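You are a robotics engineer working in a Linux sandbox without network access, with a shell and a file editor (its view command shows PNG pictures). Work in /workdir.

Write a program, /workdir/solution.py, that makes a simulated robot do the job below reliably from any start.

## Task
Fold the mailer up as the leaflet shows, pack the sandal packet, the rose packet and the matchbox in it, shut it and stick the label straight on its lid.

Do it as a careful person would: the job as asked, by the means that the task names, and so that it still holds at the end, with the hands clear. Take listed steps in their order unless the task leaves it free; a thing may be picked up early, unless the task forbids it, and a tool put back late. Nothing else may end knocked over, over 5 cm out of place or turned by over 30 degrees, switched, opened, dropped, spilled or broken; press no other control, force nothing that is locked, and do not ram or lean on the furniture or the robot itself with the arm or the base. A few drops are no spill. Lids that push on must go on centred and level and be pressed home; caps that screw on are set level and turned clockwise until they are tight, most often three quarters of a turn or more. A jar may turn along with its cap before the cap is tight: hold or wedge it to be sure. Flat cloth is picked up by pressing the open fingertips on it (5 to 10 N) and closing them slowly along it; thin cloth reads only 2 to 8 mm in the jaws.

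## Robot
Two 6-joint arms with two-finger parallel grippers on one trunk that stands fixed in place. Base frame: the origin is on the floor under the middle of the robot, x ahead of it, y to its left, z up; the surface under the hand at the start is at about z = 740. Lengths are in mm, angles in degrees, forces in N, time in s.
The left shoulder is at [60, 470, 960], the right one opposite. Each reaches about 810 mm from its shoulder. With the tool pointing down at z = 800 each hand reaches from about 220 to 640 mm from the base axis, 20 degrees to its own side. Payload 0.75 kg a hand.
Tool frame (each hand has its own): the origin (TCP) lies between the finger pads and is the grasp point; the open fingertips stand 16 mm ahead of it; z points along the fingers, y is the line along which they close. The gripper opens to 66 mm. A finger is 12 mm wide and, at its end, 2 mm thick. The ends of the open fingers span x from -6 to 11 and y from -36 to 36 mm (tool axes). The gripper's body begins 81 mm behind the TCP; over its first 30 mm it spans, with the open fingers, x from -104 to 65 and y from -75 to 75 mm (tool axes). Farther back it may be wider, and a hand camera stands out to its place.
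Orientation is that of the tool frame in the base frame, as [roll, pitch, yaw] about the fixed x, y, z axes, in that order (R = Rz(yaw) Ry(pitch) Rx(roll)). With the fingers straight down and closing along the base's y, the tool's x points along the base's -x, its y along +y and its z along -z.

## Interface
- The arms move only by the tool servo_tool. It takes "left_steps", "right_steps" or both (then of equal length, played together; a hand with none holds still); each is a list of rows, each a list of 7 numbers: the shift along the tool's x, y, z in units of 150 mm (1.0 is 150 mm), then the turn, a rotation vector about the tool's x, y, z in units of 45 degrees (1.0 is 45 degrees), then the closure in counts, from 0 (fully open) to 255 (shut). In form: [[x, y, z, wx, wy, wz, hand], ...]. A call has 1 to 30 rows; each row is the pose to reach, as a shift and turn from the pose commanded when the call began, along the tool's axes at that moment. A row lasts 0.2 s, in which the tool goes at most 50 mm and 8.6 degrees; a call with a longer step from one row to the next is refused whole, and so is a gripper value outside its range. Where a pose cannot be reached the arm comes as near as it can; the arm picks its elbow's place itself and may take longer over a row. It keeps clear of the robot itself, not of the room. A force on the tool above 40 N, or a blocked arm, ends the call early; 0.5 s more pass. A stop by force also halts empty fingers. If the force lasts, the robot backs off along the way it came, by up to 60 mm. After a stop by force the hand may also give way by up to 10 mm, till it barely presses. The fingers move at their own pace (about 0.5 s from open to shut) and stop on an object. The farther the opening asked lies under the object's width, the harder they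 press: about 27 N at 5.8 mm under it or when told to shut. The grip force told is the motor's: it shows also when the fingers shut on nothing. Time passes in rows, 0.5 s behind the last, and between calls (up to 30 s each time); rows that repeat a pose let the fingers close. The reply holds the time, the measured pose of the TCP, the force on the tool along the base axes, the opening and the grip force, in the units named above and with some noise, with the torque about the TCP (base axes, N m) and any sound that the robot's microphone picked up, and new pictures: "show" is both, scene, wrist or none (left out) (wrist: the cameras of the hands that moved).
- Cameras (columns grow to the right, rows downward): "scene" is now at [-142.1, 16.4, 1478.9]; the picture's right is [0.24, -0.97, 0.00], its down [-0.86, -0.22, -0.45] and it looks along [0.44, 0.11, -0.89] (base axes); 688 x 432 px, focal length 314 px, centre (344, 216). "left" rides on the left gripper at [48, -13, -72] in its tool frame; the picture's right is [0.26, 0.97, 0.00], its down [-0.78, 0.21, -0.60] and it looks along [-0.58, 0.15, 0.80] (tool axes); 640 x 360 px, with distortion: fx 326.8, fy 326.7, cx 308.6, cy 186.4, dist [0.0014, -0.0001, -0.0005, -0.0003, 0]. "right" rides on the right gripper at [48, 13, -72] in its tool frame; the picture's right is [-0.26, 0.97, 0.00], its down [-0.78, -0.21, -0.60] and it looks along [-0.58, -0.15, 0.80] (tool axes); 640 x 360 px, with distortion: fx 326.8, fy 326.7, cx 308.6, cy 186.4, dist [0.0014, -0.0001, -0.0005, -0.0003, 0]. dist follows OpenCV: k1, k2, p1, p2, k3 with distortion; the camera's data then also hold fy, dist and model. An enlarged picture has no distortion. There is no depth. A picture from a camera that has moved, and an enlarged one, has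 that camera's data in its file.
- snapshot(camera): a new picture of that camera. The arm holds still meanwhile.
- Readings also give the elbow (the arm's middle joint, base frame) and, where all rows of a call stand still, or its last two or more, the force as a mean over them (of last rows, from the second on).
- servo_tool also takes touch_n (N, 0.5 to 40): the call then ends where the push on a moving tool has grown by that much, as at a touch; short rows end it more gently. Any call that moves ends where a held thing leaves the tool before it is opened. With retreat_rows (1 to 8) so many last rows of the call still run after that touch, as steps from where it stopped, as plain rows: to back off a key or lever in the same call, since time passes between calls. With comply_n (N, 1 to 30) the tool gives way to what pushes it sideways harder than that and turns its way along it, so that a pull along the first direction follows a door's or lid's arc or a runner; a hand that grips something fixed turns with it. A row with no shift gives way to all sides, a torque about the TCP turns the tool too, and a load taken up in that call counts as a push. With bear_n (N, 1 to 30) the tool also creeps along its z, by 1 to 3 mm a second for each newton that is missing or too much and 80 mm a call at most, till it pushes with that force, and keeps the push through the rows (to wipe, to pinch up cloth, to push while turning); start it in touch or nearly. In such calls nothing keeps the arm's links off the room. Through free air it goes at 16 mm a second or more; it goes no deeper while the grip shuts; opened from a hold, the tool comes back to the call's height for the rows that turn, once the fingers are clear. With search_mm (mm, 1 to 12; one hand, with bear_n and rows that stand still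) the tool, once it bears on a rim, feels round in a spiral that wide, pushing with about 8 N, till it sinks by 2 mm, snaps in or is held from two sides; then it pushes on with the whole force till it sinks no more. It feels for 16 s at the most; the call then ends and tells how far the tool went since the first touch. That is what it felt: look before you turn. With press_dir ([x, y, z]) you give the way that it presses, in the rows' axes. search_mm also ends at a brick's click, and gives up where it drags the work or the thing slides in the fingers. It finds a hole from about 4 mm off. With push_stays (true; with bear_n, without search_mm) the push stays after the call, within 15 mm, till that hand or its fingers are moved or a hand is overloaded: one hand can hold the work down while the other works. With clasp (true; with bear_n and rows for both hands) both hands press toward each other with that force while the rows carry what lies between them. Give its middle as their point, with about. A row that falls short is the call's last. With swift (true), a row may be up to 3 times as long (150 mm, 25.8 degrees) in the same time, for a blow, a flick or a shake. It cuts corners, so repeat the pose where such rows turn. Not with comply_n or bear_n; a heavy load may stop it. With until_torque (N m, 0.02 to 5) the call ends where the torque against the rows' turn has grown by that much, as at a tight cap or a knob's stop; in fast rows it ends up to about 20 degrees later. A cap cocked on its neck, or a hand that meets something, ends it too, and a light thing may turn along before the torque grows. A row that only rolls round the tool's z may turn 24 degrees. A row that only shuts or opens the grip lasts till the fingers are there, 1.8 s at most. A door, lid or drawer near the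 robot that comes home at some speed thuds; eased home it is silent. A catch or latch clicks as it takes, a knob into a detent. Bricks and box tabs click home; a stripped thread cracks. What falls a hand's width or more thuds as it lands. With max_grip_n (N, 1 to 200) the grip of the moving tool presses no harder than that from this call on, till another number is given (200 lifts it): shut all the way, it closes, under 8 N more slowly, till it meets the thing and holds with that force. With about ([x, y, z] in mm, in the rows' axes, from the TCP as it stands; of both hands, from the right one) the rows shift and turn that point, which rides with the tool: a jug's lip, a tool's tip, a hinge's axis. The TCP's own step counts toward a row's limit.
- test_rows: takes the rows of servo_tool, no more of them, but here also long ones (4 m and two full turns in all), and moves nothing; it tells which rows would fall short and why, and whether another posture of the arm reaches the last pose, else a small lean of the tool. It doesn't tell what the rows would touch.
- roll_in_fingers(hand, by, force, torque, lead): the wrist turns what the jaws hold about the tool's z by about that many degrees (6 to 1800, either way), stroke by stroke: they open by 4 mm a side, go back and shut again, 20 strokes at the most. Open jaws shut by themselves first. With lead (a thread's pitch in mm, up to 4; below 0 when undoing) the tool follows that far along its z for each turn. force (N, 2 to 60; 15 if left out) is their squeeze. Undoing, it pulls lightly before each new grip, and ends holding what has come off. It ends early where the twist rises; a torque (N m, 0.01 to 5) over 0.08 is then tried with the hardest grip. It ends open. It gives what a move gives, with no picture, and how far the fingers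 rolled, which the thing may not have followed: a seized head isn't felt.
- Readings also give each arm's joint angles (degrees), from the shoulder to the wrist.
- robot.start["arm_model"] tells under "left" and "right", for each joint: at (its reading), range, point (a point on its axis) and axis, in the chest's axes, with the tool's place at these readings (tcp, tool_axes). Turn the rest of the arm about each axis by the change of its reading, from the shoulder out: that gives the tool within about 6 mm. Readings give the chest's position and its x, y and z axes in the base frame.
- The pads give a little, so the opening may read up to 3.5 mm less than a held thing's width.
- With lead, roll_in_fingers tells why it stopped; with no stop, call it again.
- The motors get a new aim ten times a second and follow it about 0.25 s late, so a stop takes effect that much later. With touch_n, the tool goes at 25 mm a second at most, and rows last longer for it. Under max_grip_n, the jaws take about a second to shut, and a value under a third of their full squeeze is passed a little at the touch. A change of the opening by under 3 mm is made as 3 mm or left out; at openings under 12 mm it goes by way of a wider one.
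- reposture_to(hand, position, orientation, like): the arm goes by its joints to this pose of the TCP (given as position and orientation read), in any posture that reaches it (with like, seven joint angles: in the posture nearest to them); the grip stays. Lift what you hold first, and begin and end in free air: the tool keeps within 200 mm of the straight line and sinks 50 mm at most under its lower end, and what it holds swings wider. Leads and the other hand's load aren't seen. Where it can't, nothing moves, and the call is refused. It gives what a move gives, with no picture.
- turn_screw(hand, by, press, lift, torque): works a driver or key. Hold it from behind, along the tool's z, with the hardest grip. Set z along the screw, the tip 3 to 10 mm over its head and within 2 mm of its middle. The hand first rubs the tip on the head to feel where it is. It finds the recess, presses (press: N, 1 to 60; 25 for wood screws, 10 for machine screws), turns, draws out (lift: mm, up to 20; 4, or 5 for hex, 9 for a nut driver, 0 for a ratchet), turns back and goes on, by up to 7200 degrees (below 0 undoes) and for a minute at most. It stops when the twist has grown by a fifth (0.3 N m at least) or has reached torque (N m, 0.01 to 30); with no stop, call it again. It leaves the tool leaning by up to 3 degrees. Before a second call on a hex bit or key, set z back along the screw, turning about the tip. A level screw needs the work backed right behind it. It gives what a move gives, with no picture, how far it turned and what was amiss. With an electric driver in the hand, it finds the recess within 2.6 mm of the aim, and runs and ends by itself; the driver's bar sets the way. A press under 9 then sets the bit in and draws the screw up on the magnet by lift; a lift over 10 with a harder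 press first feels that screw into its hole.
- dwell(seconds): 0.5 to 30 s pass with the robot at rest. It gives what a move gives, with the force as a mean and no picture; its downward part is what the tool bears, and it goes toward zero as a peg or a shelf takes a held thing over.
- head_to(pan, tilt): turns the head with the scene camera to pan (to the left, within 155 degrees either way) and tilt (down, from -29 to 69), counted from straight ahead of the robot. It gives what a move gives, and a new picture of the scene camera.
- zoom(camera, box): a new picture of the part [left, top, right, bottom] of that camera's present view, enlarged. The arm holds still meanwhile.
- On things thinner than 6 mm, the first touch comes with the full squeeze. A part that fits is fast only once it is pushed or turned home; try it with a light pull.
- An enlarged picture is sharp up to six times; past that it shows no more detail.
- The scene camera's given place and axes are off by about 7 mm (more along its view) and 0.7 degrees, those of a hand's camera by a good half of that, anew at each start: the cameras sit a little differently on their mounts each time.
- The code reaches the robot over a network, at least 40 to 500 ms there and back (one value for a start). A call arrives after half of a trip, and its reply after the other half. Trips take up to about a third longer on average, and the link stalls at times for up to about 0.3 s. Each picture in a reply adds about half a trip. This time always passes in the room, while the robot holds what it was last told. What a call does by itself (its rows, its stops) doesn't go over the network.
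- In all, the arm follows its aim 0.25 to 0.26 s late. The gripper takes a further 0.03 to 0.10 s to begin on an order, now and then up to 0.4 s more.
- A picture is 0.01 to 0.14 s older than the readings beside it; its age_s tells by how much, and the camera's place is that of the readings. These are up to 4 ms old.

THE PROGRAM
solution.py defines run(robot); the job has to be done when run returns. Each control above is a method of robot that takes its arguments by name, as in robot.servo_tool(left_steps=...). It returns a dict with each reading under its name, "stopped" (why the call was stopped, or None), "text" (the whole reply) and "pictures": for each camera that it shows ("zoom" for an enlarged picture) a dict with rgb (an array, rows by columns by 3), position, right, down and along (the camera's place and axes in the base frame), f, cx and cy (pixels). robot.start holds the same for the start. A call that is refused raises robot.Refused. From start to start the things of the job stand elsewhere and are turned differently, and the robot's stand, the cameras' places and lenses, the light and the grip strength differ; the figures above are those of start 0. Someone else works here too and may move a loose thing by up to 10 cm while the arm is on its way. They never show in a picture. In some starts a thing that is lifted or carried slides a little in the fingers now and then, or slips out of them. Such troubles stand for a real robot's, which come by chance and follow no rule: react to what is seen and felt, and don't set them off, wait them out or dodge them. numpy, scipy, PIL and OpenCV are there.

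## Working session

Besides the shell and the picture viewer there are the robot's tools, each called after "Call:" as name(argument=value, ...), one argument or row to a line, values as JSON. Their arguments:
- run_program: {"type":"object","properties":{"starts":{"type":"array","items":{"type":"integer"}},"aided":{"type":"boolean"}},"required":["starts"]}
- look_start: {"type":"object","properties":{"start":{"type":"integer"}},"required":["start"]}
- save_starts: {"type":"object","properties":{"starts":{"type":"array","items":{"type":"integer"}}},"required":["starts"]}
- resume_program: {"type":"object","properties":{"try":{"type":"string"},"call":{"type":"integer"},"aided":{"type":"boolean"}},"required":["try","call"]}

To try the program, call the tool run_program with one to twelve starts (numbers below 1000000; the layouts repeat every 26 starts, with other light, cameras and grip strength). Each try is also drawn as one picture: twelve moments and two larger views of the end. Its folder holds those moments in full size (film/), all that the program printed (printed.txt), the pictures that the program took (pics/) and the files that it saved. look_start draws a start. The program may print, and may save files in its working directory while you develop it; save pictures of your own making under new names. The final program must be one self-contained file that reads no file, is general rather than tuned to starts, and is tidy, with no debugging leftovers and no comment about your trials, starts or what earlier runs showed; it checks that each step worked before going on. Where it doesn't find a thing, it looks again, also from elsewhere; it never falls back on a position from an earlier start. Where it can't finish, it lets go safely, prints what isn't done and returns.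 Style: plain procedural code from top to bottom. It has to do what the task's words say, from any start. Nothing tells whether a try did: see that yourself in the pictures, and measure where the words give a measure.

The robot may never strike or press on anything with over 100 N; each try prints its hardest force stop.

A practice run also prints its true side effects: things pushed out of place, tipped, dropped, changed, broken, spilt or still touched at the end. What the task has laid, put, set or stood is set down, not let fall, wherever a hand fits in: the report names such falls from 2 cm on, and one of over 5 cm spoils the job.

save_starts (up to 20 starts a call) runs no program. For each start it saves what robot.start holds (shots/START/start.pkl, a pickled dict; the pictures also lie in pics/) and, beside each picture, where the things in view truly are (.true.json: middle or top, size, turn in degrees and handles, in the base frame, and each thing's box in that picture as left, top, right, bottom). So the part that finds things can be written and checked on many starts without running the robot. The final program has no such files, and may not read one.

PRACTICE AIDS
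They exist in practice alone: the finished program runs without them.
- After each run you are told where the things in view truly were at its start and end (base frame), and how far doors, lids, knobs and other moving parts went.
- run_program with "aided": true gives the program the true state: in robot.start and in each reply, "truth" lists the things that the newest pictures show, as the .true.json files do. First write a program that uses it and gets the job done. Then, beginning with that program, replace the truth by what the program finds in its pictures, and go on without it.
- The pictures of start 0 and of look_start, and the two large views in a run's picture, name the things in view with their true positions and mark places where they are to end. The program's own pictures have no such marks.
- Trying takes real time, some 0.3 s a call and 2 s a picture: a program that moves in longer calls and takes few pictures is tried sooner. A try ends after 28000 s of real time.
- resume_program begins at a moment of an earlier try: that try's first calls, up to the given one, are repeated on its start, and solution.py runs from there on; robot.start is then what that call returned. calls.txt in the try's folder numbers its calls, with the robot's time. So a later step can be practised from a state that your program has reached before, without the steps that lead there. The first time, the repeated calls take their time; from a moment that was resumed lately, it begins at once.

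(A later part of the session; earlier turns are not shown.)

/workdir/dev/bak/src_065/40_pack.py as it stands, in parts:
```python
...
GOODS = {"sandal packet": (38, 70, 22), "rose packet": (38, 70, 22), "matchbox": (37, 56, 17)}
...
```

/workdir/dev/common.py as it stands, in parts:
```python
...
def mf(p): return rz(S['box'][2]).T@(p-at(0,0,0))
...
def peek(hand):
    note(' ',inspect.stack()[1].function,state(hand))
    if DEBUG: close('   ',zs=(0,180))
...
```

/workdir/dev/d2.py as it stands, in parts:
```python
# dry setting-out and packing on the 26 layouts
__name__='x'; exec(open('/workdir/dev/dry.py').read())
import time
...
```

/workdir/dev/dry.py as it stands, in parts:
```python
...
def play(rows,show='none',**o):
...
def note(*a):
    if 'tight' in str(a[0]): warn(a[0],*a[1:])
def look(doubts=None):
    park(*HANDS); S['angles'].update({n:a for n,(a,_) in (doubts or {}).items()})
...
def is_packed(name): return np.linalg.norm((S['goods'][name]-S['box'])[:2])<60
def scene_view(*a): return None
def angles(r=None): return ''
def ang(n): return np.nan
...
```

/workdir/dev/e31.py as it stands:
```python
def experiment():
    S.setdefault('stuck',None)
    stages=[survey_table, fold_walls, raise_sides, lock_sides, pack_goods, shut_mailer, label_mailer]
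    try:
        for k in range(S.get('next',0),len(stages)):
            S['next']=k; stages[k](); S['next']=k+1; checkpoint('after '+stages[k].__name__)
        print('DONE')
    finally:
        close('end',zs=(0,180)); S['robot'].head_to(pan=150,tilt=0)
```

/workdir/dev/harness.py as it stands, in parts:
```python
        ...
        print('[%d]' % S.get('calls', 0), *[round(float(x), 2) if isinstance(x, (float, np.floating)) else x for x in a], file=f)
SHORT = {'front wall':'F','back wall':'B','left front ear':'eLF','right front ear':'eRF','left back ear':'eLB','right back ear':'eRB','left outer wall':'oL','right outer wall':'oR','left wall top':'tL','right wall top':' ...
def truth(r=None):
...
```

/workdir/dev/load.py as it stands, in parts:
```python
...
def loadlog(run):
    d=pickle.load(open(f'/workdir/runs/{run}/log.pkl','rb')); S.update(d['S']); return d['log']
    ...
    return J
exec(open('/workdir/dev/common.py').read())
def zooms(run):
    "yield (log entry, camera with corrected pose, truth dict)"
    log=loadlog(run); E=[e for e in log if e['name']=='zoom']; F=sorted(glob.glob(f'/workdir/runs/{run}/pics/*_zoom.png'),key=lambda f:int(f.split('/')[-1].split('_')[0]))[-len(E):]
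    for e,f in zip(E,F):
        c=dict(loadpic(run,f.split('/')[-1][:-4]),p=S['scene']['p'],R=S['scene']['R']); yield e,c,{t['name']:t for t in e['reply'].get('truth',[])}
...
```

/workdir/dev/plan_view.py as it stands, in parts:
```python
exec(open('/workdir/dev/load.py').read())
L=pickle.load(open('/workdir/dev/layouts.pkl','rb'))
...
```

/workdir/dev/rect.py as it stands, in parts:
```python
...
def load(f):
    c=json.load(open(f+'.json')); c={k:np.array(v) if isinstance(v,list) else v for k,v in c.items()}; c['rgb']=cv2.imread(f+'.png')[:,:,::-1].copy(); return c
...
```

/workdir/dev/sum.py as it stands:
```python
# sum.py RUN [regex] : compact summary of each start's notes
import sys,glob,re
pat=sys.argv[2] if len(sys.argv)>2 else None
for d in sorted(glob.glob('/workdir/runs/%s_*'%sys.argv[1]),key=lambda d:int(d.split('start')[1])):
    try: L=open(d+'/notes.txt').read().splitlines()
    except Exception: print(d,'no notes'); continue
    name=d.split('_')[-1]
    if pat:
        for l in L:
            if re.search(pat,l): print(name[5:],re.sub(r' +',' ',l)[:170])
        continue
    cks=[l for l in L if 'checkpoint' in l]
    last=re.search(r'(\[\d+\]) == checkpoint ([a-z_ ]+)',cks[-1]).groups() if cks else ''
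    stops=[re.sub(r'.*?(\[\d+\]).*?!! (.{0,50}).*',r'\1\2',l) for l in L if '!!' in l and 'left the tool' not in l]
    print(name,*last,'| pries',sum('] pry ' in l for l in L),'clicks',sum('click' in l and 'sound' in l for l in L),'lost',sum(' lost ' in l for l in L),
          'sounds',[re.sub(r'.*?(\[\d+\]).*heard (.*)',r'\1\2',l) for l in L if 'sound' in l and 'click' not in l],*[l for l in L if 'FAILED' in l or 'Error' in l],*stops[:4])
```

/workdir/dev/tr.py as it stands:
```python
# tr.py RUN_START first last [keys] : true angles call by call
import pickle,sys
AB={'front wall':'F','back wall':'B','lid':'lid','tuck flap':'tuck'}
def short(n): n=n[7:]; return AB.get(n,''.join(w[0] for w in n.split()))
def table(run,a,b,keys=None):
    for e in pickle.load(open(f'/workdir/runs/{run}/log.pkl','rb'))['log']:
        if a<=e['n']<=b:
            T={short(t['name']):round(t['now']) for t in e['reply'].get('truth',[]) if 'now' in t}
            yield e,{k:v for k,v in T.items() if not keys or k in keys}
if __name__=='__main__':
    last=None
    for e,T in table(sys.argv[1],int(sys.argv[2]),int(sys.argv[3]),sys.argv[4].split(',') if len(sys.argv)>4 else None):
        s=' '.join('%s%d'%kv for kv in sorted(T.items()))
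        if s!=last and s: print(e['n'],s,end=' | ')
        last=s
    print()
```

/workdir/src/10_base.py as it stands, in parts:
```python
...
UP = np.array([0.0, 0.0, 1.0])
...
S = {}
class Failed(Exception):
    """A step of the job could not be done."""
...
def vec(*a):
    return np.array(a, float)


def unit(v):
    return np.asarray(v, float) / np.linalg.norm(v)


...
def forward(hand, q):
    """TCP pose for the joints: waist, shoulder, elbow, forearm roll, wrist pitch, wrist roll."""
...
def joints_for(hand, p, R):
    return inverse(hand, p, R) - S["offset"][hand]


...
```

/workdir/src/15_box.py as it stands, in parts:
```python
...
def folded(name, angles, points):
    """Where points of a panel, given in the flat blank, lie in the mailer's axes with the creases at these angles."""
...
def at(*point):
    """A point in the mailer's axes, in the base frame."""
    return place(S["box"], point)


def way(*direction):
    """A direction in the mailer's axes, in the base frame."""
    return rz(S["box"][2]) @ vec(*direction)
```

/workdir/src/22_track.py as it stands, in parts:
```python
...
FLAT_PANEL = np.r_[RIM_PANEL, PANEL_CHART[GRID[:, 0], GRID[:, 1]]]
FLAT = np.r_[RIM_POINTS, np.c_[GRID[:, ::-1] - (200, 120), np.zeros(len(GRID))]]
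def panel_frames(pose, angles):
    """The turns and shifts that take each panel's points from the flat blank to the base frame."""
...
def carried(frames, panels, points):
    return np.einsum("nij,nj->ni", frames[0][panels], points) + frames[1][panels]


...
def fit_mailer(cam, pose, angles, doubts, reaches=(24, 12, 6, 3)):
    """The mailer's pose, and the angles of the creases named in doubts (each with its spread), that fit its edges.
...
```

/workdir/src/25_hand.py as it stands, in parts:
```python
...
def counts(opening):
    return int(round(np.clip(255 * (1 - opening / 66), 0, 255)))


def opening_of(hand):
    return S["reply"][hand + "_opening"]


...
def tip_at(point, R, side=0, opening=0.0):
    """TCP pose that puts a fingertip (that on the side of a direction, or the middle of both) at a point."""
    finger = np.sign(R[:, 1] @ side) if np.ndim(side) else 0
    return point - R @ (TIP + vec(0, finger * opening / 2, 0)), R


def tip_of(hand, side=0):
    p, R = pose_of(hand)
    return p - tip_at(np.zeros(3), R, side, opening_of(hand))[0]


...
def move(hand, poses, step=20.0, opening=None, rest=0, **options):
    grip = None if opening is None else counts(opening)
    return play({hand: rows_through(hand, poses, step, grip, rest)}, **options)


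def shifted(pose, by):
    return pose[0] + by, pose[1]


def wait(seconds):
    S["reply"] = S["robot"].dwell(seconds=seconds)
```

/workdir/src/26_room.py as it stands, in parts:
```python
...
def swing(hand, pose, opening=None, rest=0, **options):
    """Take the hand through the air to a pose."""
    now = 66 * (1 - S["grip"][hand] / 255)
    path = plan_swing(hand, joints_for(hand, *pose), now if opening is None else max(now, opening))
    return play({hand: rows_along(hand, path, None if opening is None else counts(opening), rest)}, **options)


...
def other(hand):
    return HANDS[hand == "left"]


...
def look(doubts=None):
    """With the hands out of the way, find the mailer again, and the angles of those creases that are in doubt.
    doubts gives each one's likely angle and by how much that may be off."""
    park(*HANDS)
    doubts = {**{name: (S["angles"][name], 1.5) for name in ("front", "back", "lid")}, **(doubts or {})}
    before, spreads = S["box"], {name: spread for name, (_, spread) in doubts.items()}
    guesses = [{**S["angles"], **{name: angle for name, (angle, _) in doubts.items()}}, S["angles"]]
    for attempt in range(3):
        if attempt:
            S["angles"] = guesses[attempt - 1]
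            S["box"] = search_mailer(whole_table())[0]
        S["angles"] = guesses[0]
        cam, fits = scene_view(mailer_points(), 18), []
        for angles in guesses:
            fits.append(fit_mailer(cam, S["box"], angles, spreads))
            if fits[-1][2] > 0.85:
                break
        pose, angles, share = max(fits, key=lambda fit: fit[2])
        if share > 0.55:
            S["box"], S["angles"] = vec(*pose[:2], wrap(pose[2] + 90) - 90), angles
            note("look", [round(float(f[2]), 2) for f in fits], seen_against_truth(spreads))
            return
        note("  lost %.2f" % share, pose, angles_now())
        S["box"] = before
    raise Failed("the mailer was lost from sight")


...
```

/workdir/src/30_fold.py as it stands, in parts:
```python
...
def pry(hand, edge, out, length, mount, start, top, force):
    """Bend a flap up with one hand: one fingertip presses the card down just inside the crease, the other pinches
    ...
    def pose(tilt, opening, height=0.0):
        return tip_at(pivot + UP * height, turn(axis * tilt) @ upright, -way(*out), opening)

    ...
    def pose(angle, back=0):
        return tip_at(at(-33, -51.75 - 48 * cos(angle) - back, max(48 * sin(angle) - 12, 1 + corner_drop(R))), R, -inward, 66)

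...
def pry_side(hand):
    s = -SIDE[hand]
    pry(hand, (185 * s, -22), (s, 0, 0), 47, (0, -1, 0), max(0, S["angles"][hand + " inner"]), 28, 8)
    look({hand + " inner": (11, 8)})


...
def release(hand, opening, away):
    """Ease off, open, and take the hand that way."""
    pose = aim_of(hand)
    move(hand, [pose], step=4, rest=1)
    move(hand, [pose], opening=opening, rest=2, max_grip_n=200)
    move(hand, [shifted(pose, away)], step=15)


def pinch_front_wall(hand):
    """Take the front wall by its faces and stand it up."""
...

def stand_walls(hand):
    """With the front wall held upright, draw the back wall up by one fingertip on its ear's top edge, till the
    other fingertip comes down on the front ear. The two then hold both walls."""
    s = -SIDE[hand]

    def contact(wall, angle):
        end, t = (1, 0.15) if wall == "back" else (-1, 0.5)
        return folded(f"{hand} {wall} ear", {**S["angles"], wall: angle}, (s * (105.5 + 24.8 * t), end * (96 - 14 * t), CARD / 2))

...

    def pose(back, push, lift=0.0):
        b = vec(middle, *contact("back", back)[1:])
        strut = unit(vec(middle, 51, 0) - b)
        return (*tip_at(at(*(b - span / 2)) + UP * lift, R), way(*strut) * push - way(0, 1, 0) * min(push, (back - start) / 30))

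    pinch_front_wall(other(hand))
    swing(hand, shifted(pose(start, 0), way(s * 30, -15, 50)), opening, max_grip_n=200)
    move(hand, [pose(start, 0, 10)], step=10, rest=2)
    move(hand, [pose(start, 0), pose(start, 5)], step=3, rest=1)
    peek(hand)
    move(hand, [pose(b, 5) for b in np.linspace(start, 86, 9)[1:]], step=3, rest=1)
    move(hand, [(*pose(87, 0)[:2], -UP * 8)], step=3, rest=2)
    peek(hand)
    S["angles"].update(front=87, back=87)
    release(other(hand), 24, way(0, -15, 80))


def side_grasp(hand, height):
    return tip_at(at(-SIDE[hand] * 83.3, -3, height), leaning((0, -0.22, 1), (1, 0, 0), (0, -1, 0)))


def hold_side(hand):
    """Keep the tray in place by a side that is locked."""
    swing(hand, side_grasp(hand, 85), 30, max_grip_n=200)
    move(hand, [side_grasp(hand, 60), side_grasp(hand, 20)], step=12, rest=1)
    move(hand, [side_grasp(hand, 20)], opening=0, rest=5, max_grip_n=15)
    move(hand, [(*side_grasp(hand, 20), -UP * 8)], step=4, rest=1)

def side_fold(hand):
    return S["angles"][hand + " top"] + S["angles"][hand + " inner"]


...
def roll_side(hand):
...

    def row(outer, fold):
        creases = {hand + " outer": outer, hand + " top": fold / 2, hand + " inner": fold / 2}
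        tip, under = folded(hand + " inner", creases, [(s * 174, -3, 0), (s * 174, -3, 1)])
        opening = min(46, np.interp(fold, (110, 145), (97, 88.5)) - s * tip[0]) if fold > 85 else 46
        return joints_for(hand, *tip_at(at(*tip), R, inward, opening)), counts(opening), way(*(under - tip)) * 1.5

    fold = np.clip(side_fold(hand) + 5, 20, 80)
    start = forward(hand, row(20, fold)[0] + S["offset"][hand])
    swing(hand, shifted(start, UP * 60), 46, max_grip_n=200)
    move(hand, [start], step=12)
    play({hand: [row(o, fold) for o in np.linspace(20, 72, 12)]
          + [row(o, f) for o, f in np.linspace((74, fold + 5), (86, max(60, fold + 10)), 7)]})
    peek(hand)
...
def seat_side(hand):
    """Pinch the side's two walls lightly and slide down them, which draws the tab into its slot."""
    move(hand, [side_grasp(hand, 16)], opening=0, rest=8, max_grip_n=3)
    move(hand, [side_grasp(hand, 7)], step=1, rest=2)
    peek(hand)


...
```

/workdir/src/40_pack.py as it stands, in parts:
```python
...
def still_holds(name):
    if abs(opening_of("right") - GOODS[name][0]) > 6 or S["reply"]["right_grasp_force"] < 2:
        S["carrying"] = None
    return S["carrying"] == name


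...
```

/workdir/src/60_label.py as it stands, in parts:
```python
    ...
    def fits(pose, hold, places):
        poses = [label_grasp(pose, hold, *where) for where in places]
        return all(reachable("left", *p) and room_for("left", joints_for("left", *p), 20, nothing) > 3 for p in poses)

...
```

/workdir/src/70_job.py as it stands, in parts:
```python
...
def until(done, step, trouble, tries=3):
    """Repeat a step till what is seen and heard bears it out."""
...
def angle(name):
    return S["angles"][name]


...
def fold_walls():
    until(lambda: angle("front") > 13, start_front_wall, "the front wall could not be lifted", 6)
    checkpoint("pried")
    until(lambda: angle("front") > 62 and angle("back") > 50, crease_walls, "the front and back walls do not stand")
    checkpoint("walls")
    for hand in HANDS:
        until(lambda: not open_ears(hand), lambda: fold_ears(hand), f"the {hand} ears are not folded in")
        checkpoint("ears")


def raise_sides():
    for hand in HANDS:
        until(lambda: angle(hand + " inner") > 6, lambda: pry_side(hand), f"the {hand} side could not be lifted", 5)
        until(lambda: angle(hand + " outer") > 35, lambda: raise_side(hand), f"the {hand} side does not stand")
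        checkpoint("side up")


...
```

```bash
cd /workdir && cat > /tmp/sw.py <<'E'
exec(open('/workdir/dev/load.py').read())
import sys; sys.path.insert(0,'/workdir/dev'); from tr import table
np.set_printoptions(precision=1)
def inflat(name,ang,p):
    a=folded(name,ang,[(0,0,0),(1,0,0),(0,1,0),(0,0,1)]); return (a[1:]-a[0])@(p-a[0])
for s,B in ((15,88),(3,86),(8,86),(14,85),(4,84),(0,83),(2,82),(9,79),(10,79)):
    run=f'071_start{s}'; L=loadlog(run); n=[int(l[1:l.index(']')]) for l in open(f'/workdir/runs/{run}/notes.txt') if 'stand_walls' in l][0]
    A={}; out=[]
    for e,T in table(run,n-8,n+5):
        A.update(T)
        if e['n'] in (n,n+1,n+2,n+5) :
            S['reply']=e['reply']; S['box']=e['box']; 
            ang={'front':A['F'],'back':A['B'] if e['n']==n else B,'left back ear':A.get('lbe',np.nan),'left front ear':A.get('lfe',np.nan)}
            b,f=(mf(tip_of('left',way(0,k,0))) for k in (1,-1))
            out.append('b%s%s f%s e%d'%(b,inflat('left back ear',ang,b),inflat('left front ear',ang,f),A.get('lbe',0)))
    print(s,B,*out[:3:2],sep='  ')
E
python3 /tmp/sw.py
```

```text
15  88  b[-85.8  49.7  49.9][-106.9   94.2   -1. ] f[-144.3  -91.4    4.2] e88  b[-89.7  28.6  43.5][-107.9   93.    -1.8] f[-123.3  -87.1   -1.3] e81
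3  86  b[-85.8  47.4  50. ][-110.4   92.3   -0.4] f[-142.1  -92.1    4.1] e87  b[-90.3  27.6  43.3][-110.5   91.8   -0.7] f[-123.3  -86.9   -0.4] e78
8  86  b[-87.4  46.2  48.7][-110.2   91.1   -1.9] f[-140.8  -91.     2.4] e87  b[-89.   26.5  42.7][-111.1   91.2   -2.1] f[-121.9  -86.3   -0.8] e84
14  85  b[-86.2  48.4  50. ][-109.6   92.9   -0.3] f[-142.2  -91.9    4. ] e86  b[-88.9  28.8  44.3][-109.7   92.4   -0.7] f[-123.3  -87.6    0.7] e81
4  84  b[-87.9  46.   47.9][-110.8   89.8   -2.4] f[-141.2  -89.3    3. ] e87  b[-89.8  28.2  42. ][-110.9   89.7   -2.4] f[-123.9  -85.4    0.6] e83
0  83  b[-86.8  47.   48.6][-110.2   90.9   -1.4] f[-141.6  -90.8    3. ] e87  b[-91.1  29.5  42.5][-110.6   89.8   -2.3] f[-125.   -86.    -0.5] e80
2  82  b[-87.5  47.2  49. ][-110.2   91.4   -2. ] f[-141.8  -91.1    2.7] e87  b[-90.   29.9  43. ][-110.8   89.9   -2.1] f[-125.3  -86.3   -1.1] e82
9  79  b[-87.   47.   49.8][-111.4   91.5   -1.5] f[-141.2  -92.1    2.7] e87  b[-91.4  28.8  43.6][-114.2   88.9   -2. ] f[-123.6  -87.2   -0.5] e80
10  79  b[-86.5  44.9  49.4][-112.4   90.6    0.1] f[-140.2  -90.9    3.2] e85  b[-92.6  30.7  42.8][-112.6   88.4   -1.5] f[-126.8  -86.1   -0.8] e76
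```

```bash
cd /workdir && awk -F'[][]' '$2>=112 && $2<=146' runs/071_start9/notes.txt | sed -E 's/ +/ /g' | cut -c1-190; python3 - <<'E'
import pickle
L=pickle.load(open(f'/workdir/runs/071_start9/log.pkl','rb'))['log']
for e in L:
    if 128<=e['n']<=134: r=e['reply']; print(e['n'],e['name'],[k for k in e['args']],r.get('right_position'),r.get('right_wrist_force'),r.get('right_joint angles'),e['push']['right'])
E
python3 dev/sum.py 071 '\] pry |look.* (front|li|ri)=[0-9]{1,2}(\(.*\))?\??$' | sed -E 's/\[[0-9., ]*\] \[[-0-9. ]*\]//; s/ERR\[[^]]*\]//' | awk '{s=$1; $1="";$2=""; a[s]=a[s] ";" $0} END{for(s in a) print s a[s]}' | sed -E 's/ +/ /g; s/; look//g; s/pry //g' | cut -c1-420
```

```text
[114] raise_front_wall l tip [-34.3 -20.5 38.3] lag [ 0.6 -2.3 -1.3] F [-4.8 -8.5 3.1] o65.9
[115] raise_front_wall l tip [-35.4 -53.6 22.8] lag [0.4 0.6 1.8] F [11.5 9.6 -7.5] o1.0
[122] crease_back_wall l tip [-33.5 116.5 106. ] lag [-1.5 0.5 1.8] F [ -4.6 -13.8 3.8] o1.0
[132] !! stopped in row 1 (right hand): the force on the tool passed its limit at 40 N (the readings are from after the stop); the commanded pose is now the measured one
[134] crease_front_wall l tip [-36. -9.8 26.2] lag [ 1. -0.2 -0.2] F [-3.2 -8. 4.3] o40.3
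[141] look [0.82, 0.59] [356.5 24.2 -94. ] front=78? back=60?
[141] == checkpoint walls [358, 22, 741] y-94 t0 iL=0
128 servo_tool ['show', 'left_steps'] [286.3, -412.9, 1040.6] [4.7, 1.9, 0.7] [13.7, -23.7, 0.0, 117.2, 0.6, 86.6, 15.2] [0. 0. 0.]
129 servo_tool ['show', 'right_steps', 'max_grip_n'] [370.3, -32.3, 845.6] [-5.5, -5.4, 1.8] [46.3, 30.9, 0.0, 95.4, 43.4, 34.6, -73.2] [0. 0. 0.]
130 servo_tool ['show', 'right_steps'] [369.2, -31.3, 771.1] [-4.1, -6.3, 4.9] [46.5, 40.2, 0.0, 96.0, 56.2, 28.0, -88.0] [0. 0. 0.]
131 servo_tool ['show', 'right_steps'] [369.2, -31.0, 761.0] [4.9, 5.2, 17.6] [46.5, 41.5, 0.0, 96.1, 58.9, 27.0, -91.2] [0. 0. 0.]
132 servo_tool ['show', 'left_steps'] [369.3, -31.0, 760.9] [1.4, 0.8, 2.2] [46.5, 41.5, 0.0, 96.1, 59.3, 27.0, -91.5] [  0.   0. -14.]
133 servo_tool ['show', 'right_steps'] [368.9, -31.9, 760.7] [4.3, 5.3, 15.9] [46.5, 41.4, 0.0, 96.2, 58.6, 27.0, -90.8] [  0.   0. -14.]
134 servo_tool ['show', 'left_steps'] [368.9, -31.9, 760.7] [4.5, 6.3, 16.6] [46.5, 41.4, 0.0, 96.2, 58.7, 27.0, -90.8] [  0.   0. -14.]
0; -1.66 51.5 52.6 43.1 0.0 front=0?; -2.01 51.5 52.4 51.5 5.7 front=8?; -1.61 51.04 52.8 46.7 5.5 front=15?; -1.83 50.5 49.0 47.3 6.9 li=10? front=72? back=60? lo=52? lt=2? li=12; -1.68 50.5 47.3 43.3 0.0 ri=2?; -1.88 50.48 47.1 46.4 5.2 ri=11? front=72? back=60? ro=51? rt=2? ri=13
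2; -1.9 51.5 51.1 50.4 4.6 front=7?; -1.84 51.1 50.6 44.9 4.6 front=16?; -1.71 50.5 49.2 41.6 0.1 li=2?; -1.62 50.47 49.2 41.6 0.0 li=4?; -1.62 50.4 49.0 47.4 8.0 li=11? front=72? back=60? lo=53? lt=2? li=12?; -2.09 50.5 49.5 47.6 5.2 ri=11 front=72? back=59? ro=52? rt=2 ri=11
3; -1.95 51.5 52.4 51.5 5.3 front=8?; -2.1 51.02 52.7 49.9 6.5 front=19?; -1.67 50.5 50.2 49.0 7.1 li=9? front=72? back=59? lo=53? lt=1? li=10?; -1.8 50.5 50.5 49.3 6.2 ri=7 front=72? back=59? ro=51? rt=1? ri=11
4; -1.38 51.5 54.4 53.4 5.4 front=8?; -1.37 51.06 52.4 46.1 4.9 front=16?; -1.69 50.5 49.5 47.6 8.5 li=12? front=70? back=61? lo=52? lt=1? li=11?; -1.84 50.5 52.0 49.0 5.6 ri=10 front=71? back=60? ro=53? rt=2 ri=12
8; -1.66 51.5 52.8 51.8 6.2 front=9?; -1.48 50.95 50.4 47.9 5.5 front=18?; -2.12 50.5 48.6 47.2 7.7 li=11? front=73? back=62? lo=52? lt=2? li=12?; -1.37 50.5 50.8 48.6 4.9 ri=7 front=73? back=61? ro=51? rt=1 ri=11
9; -1.73 51.5 53.3 52.5 3.8 front=8?; -1.65 51.05 52.3 48.6 6.9 front=17?; -1.65 50.5 49.4 48.8 4.8 li=6 front=73? back=59? lo=0? lt=0? li=6 front=73? back=59? lo=51? lt=0 li=9; -1.87 50.5 49.3 48.5 5.4 ri=7? front=73? back=58? ro=51? rt=1? ri=10?
10; -1.65 51.5 50.9 46.0 0.1 front=4?; -1.9 51.39 50.9 49.8 6.0 front=10?; -1.89 50.75 50.2 46.0 6.2 front=18?; -1.72 50.5 49.8 48.3 5.9 li=4?; -1.58 50.39 49.8 48.3 6.7 li=10? front=71? back=60? lo=52? lt=1? li=11?; -1.4 50.5 48.3 47.5 6.5 ri=10 front=71? back=60? ro=52? rt=2? ri=12
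14; -5.38 51.5 51.7 50.6 6.1 front=9?; -5.38 50.88 50.6 47.5 7.3 front=23?; -1.8 50.5 51.0 49.8 5.3 li=7 front=72? back=60? lo=51? lt=0 li=10; -2.01 50.5 51.0 49.6 7.1 ri=9? front=73? back=60? ro=51? rt=1? ri=11?
15; -1.83 51.5 53.9 51.9 8.4 front=8?; -2.1 51.04 52.2 50.2 6.7 front=19?; -1.73 50.5 47.8 42.9 0.1 li=2?; -1.37 50.46 48.4 42.3 0.0 li=3?; -1.56 50.43 47.8 41.5 0.1 li=3?; -1.29 50.42 49.3 40.9 0.0 li=5?; -1.46 50.32 47.8 47.0 6.0 li=13 front=76? back=61? lo=52? lt=2? li=12; -1.88 50.5 47.6 46.7 6.4 ri=12 front=76? back=61? ro=51? rt=2? ri=12
```

```bash
cd /workdir && cat > /tmp/bw.py <<'E'
exec(open('/workdir/dev/load.py').read())
import sys; sys.path.insert(0,'/workdir/dev'); from tr import table
np.set_printoptions(precision=1)
for s in (0,3,4,8,14,15):
    run=f'071_start{s}'; cks={int(l[1:l.index(']')]):l for l in open(f'/workdir/runs/{run}/notes.txt') if 'after raise_sides' in l or 'checkpoint locked' in l}
    o=[]
    for e,c,T in zooms(run):
        if e['n'] in cks:
            K=pickle.load(open(f'/workdir/runs/{run}/ck_{e["n"]}.pkl','rb')); A=K['angles']
            tr={}; [tr.update(t) for _,t in table(run,e['n']+1,e['n']+4,['B','F','lid'])] if 'raise' in cks[e['n']] else [tr.update(t) for _,t in table(run,e['n']-3,e['n']+4,['B','F','lid'])]
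            p,a,sh=fit_mailer(c,K['box'],{**A,'lid':0},{'back':10,'front':5})
            o.append('%s | look B%.1f lid%.1f | lid0: B%.1f %.2f d%s'%(tr,A['back'],A['lid'],a['back'],sh,p-K['box']))
    print(s,*o,sep='\n  ')
E
python3 /tmp/bw.py
```

```text
0
  {'F': 86, 'B': 61, 'lid': 0} | look B59.5 lid2.5 | lid0: B61.0 0.83 d[-0. -0.  0.]
  {'lid': 0, 'B': 87, 'F': 87} | look B85.0 lid2.6 | lid0: B86.9 0.91 d[ 0. -0.  0.]
3
  {'F': 86, 'B': 61, 'lid': 0} | look B58.9 lid2.9 | lid0: B60.7 0.84 d[-0. -0. -0.]
  {'F': 87, 'lid': 0, 'B': 87} | look B85.0 lid2.8 | lid0: B87.1 0.91 d[0. 0. 0.]
4
  {'F': 86, 'B': 61, 'lid': 0} | look B60.2 lid2.4 | lid0: B61.6 0.80 d[-0. -0.  0.]
  {'lid': 0, 'B': 87, 'F': 87} | look B85.5 lid2.6 | lid0: B87.5 0.87 d[0. 0. 0.]
8
  {'F': 87, 'B': 62, 'lid': 0} | look B61.3 lid2.3 | lid0: B62.8 0.81 d[-0.  0.  0.]
  {'lid': 0, 'B': 87, 'F': 88} | look B85.7 lid2.4 | lid0: B87.5 0.91 d[0. 0. 0.]
14
  {'F': 86, 'B': 61, 'lid': 0} | look B59.7 lid2.2 | lid0: B61.2 0.93 d[-0.  0. -0.]
  {'lid': 0, 'B': 86, 'F': 87} | look B84.9 lid2.4 | lid0: B86.6 0.91 d[0. 0. 0.]
15
  {'F': 87, 'B': 63, 'lid': 0} | look B60.9 lid3.9 | lid0: B63.7 0.93 d[-0.  0.  0.]
  {'lid': 0, 'B': 88, 'F': 88} | look B85.7 lid3.2 | lid0: B88.1 0.92 d[0.1 0.  0.1]
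```

```bash
cd /workdir && cp -r src dev/bak/src_071 && python3 - <<'E'
def sub(p,a,b):
    s=open(p).read(); assert a in s,(p,a); open(p,'w').write(s.replace(a,b))
F='src/30_fold.py'
sub(F,'''    def pose(back, push, lift=0.0):
        b = vec(middle, *contact("back", back)[1:])
        strut = unit(vec(middle, 51, 0) - b)
        return (*tip_at(at(*(b - span / 2)) + UP * lift, R), way(*strut) * push - way(0, 1, 0) * min(push, (back - start) / 30))

    pinch_front_wall(other(hand))
    swing(hand, shifted(pose(start, 0), way(s * 30, -15, 50)), opening, max_grip_n=200)
    move(hand, [pose(start, 0, 10)], step=10, rest=2)
    move(hand, [pose(start, 0), pose(start, 5)], step=3, rest=1)
    peek(hand)
    move(hand, [pose(b, 5) for b in np.linspace(start, 86, 9)[1:]], step=3, rest=1)
    move(hand, [(*pose(87, 0)[:2], -UP * 8)], step=3, rest=2)
    peek(hand)
    S["angles"].update(front=87, back=87)
    release(other(hand), 24, way(0, -15, 80))
''','''    def pose(back, push, lift=0.0):
        b = vec(middle, *contact("back", back)[1:])
        strut = unit(vec(middle, 51, 0) - b)
        return (*tip_at(at(*(b - span / 2)) + UP * lift, R), way(*strut) * push - way(0, 1, 0) * min(push, (back - start) / 18))

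    pinch_front_wall(other(hand))
    swing(hand, shifted(pose(start, 0), way(s * 30, -15, 50)), opening, max_grip_n=200)
    first = start - 4
    for _ in range(4):
        move(hand, [pose(first, 0, 10)], step=10, rest=2)
        move(hand, [pose(first, 0), (*pose(first, 0)[:2], -UP * 5)], step=3, rest=1)
        peek(hand)
        move(hand, [pose(b, 5) for b in np.linspace(start, 86, 9)[1:]], step=3, rest=1)
        move(hand, [(*pose(87, 0)[:2], way(0, -1, -8))], step=3, rest=2)
        peek(hand)
        standing = {**S["angles"], "front": 87, "back": 86}
        cam = scene_view(carried(panel_frames(S["box"], standing), FLAT_PANEL, FLAT), 18)
        seen, angles, share = fit_mailer(cam, S["box"], standing, {"back": 8, hand + " outer": 10})
        note("  stood", first - start, angles["back"], share, seen - S["box"], angles[hand + " outer"])
        if 84.5 < angles["back"] < 90 or share < 0.4:
            S["angles"] = standing
            release(other(hand), 24, way(0, -15, 80))
            return
        first = np.clip(first + angles["back"] - 87.5, start - 14, start + 4)
        move(hand, [pose(b, 2) for b in np.linspace(80, start, 4)] + [pose(start, 0, 10)], step=5)
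    raise Failed("the back wall could not be stood upright")
''')
sub(F,'''    def row(outer, fold):
        creases = {hand + " outer": outer, hand + " top": fold / 2, hand + " inner": fold / 2}
        tip, under = folded(hand + " inner", creases, [(s * 174, -3, 0), (s * 174, -3, 1)])
        opening = min(46, np.interp(fold, (110, 145), (97, 88.5)) - s * tip[0]) if fold > 85 else 46
        return joints_for(hand, *tip_at(at(*tip), R, inward, opening)), counts(opening), way(*(under - tip)) * 1.5

    fold = np.clip(side_fold(hand) + 5, 20, 80)
    start = forward(hand, row(20, fold)[0] + S["offset"][hand])
    swing(hand, shifted(start, UP * 60), 46, max_grip_n=200)
    move(hand, [start], step=12)
    play({hand: [row(o, fold) for o in np.linspace(20, 72, 12)]
''','''    def row(outer, fold, away=0.0):
        creases = {hand + " outer": outer, hand + " top": fold / 2, hand + " inner": fold / 2}
        tip, under = folded(hand + " inner", creases, [(s * 174, -3, 0), (s * 174, -3, 1)])
        opening = min(46, np.interp(fold, (110, 145), (97, 88.5)) - s * tip[0]) if fold > 85 else 46 - away
        return (joints_for(hand, *tip_at(at(*tip) - inward * away, R, inward, opening)), counts(opening),
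                way(*(under - tip)) * 1.5 * (outer > low + 10))

    low, fold = np.clip(S["angles"][hand + " outer"] - 20, 0, 25), np.clip(side_fold(hand) + 5, 20, 80)
    start = forward(hand, row(low, fold, 24)[0] + S["offset"][hand])
    swing(hand, shifted(start, UP * 60), 22, max_grip_n=200)
    move(hand, [start], step=12)
    play({hand: [row(low, fold, away) for away in (18, 12, 6)] + [row(o, fold) for o in np.linspace(low, 72, 14)]
''')
sub(F,'''    move(hand, [side_grasp(hand, 16)], opening=0, rest=8, max_grip_n=3)
    move(hand, [side_grasp(hand, 7)], step=1, rest=2)
''','''    move(hand, [side_grasp(hand, 17)], step=4, rest=1)
    move(hand, [side_grasp(hand, 17)], opening=0, rest=8, max_grip_n=3)
    move(hand, [(*side_grasp(hand, 15), -UP * 4), (*side_grasp(hand, 7), -UP * 4)], step=1, rest=2)
''')
sub(F,'''pry(hand, (185 * s, -22), (s, 0, 0), 47, (0, -1, 0), max(0, S["angles"][hand + " inner"]), 28, 8)
    look({hand + " inner": (11, 8)})''','''pry(hand, (185 * s, -22), (s, 0, 0), 49, (0, -1, 0), max(0, side_fold(hand)), 27, 8)
    look({hand + " top": (2, 4), hand + " inner": (9, 8)})''')
sub('src/70_job.py','''until(lambda: angle(hand + " inner") > 6, lambda: pry_side(hand), f"the {hand} side could not be lifted", 5)''','''until(lambda: side_fold(hand) > 6.5, lambda: pry_side(hand), f"the {hand} side could not be lifted", 8)''')
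sub('src/70_job.py','"the front wall could not be lifted", 6)','"the front wall could not be lifted", 8)')
sub('src/26_room.py','for name in ("front", "back", "lid")}','for name in ("front", "back")}')
sub('src/40_pack.py','''    if abs(opening_of("right") - GOODS[name][0]) > 6 or S["reply"]["right_grasp_force"] < 2:
        S["carrying"] = None
''','''    if S["carrying"] and S["reply"]["right_grasp_force"] < 2:
        wait(1.5)
    if abs(opening_of("right") - GOODS[name][0]) > 6:
        S["carrying"] = None
''')
s=open('dev/e31.py').read().replace("; S['robot'].head_to(pan=150,tilt=0)",""); open('dev/e31.py','w').write(s)
s=open('dev/dry.py').read().replace("def scene_view(*a): return None","def scene_view(*a): return None\ndef fit_mailer(cam,pose,angles,doubts): return pose,angles,1"); open('dev/dry.py','w').write(s)
E
cat /tmp/d1.py; python3 dev/build.py dev/e31.py && python3 /tmp/d1.py "[(352,-12,-90),(372,-40,-86),(365,36,-94)]"
```

```text
__name__='x'; exec(open('/workdir/dev/dry.py').read())
import time
for pose in eval(sys.argv[1]):
    load_ck('/workdir/runs/066_start1/ck_34.pkl'); S['clutter']=np.zeros((0,3)); S['goods']={}; S['box']=vec(*pose); seen.clear(); SWEPT.clear(); ROWS.clear(); fake(); t=time.time()
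    print(pose)
    fold_walls(); raise_sides(); lock_sides(); shut_mailer(); print(dict(ROWS),round(time.time()-t))
pickle.dump(np.vstack(SWEPT),open('/tmp/swept.pkl','wb'))
(352, -12, -90)
  roll_side<lock_side<lock_sides hands 3.4
{'rows': 2312, 'calls': 225} 4
(372, -40, -86)Traceback (most recent call last):
  File "/tmp/d1.py", line 6, in <module>
    fold_walls(); raise_sides(); lock_sides(); shut_mailer(); print(dict(ROWS),round(time.time()-t))
    ~~~~~~~~~~^^
  File "<string>", line 1949, in fold_walls
  File "<string>", line 1924, in until
  File "<string>", line 1943, in start_front_wall
  File "<string>", line 1664, in set_out
  File "<string>", line 1452, in find_goods
  File "<string>", line 46, in find_on_table
KeyError: 'sandal packet'
```

```bash
cd /workdir && sed -i 's/^import time/import time\nset_out=lambda:None/' /tmp/d1.py && cp /tmp/d1.py dev/d1.py && python3 dev/d1.py "[(372,-40,-86),(365,36,-94),(349,-44,-87)]"
```

```text
(372, -40, -86)
  pry<pry_front_wall<start_front_wall<fold_walls left joint1 -0.0 [-55.  68.  40. -21.  89.  32.]
  roll_side<lock_side<lock_sides hands 3.4
  lower_lid<shut_lid<shut_mailer left joint1 1.8 [-61.  66.  28.  -3.  95.  22.]
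  let_go<lower_lid<shut_lid<shut_mailer left joint2 -8.9 [-61.  68.  11.  -3. 109.  20.]
  swing<park<shut_lid<shut_mailer left joint2 -4.5 [-60.  62.  15.  -3. 110.  19.]
{'rows': 2322, 'calls': 225} 3
(365, 36, -94)
  roll_side<lock_side<lock_sides hands 3.4
{'rows': 2317, 'calls': 225} 3
(349, -44, -87)
  pry<pry_front_wall<start_front_wall<fold_walls left plate -0.8
  raise_front_wall<crease_walls<fold_walls left plate 1.3
  raise_side<raise_sides left joint4 1.1 [-53.  26. 123. -40.   7. -15.]
  roll_side<lock_side<lock_sides hands 3.4
  let_go<lower_lid<shut_lid<shut_mailer left joint2 -3.6 [-64.  63.  16.  -3. 108.  19.]
  swing<park<shut_lid<shut_mailer left joint2 0.5 [-62.  59.  21.  -3. 107.  18.]
{'rows': 2323, 'calls': 225} 3
```

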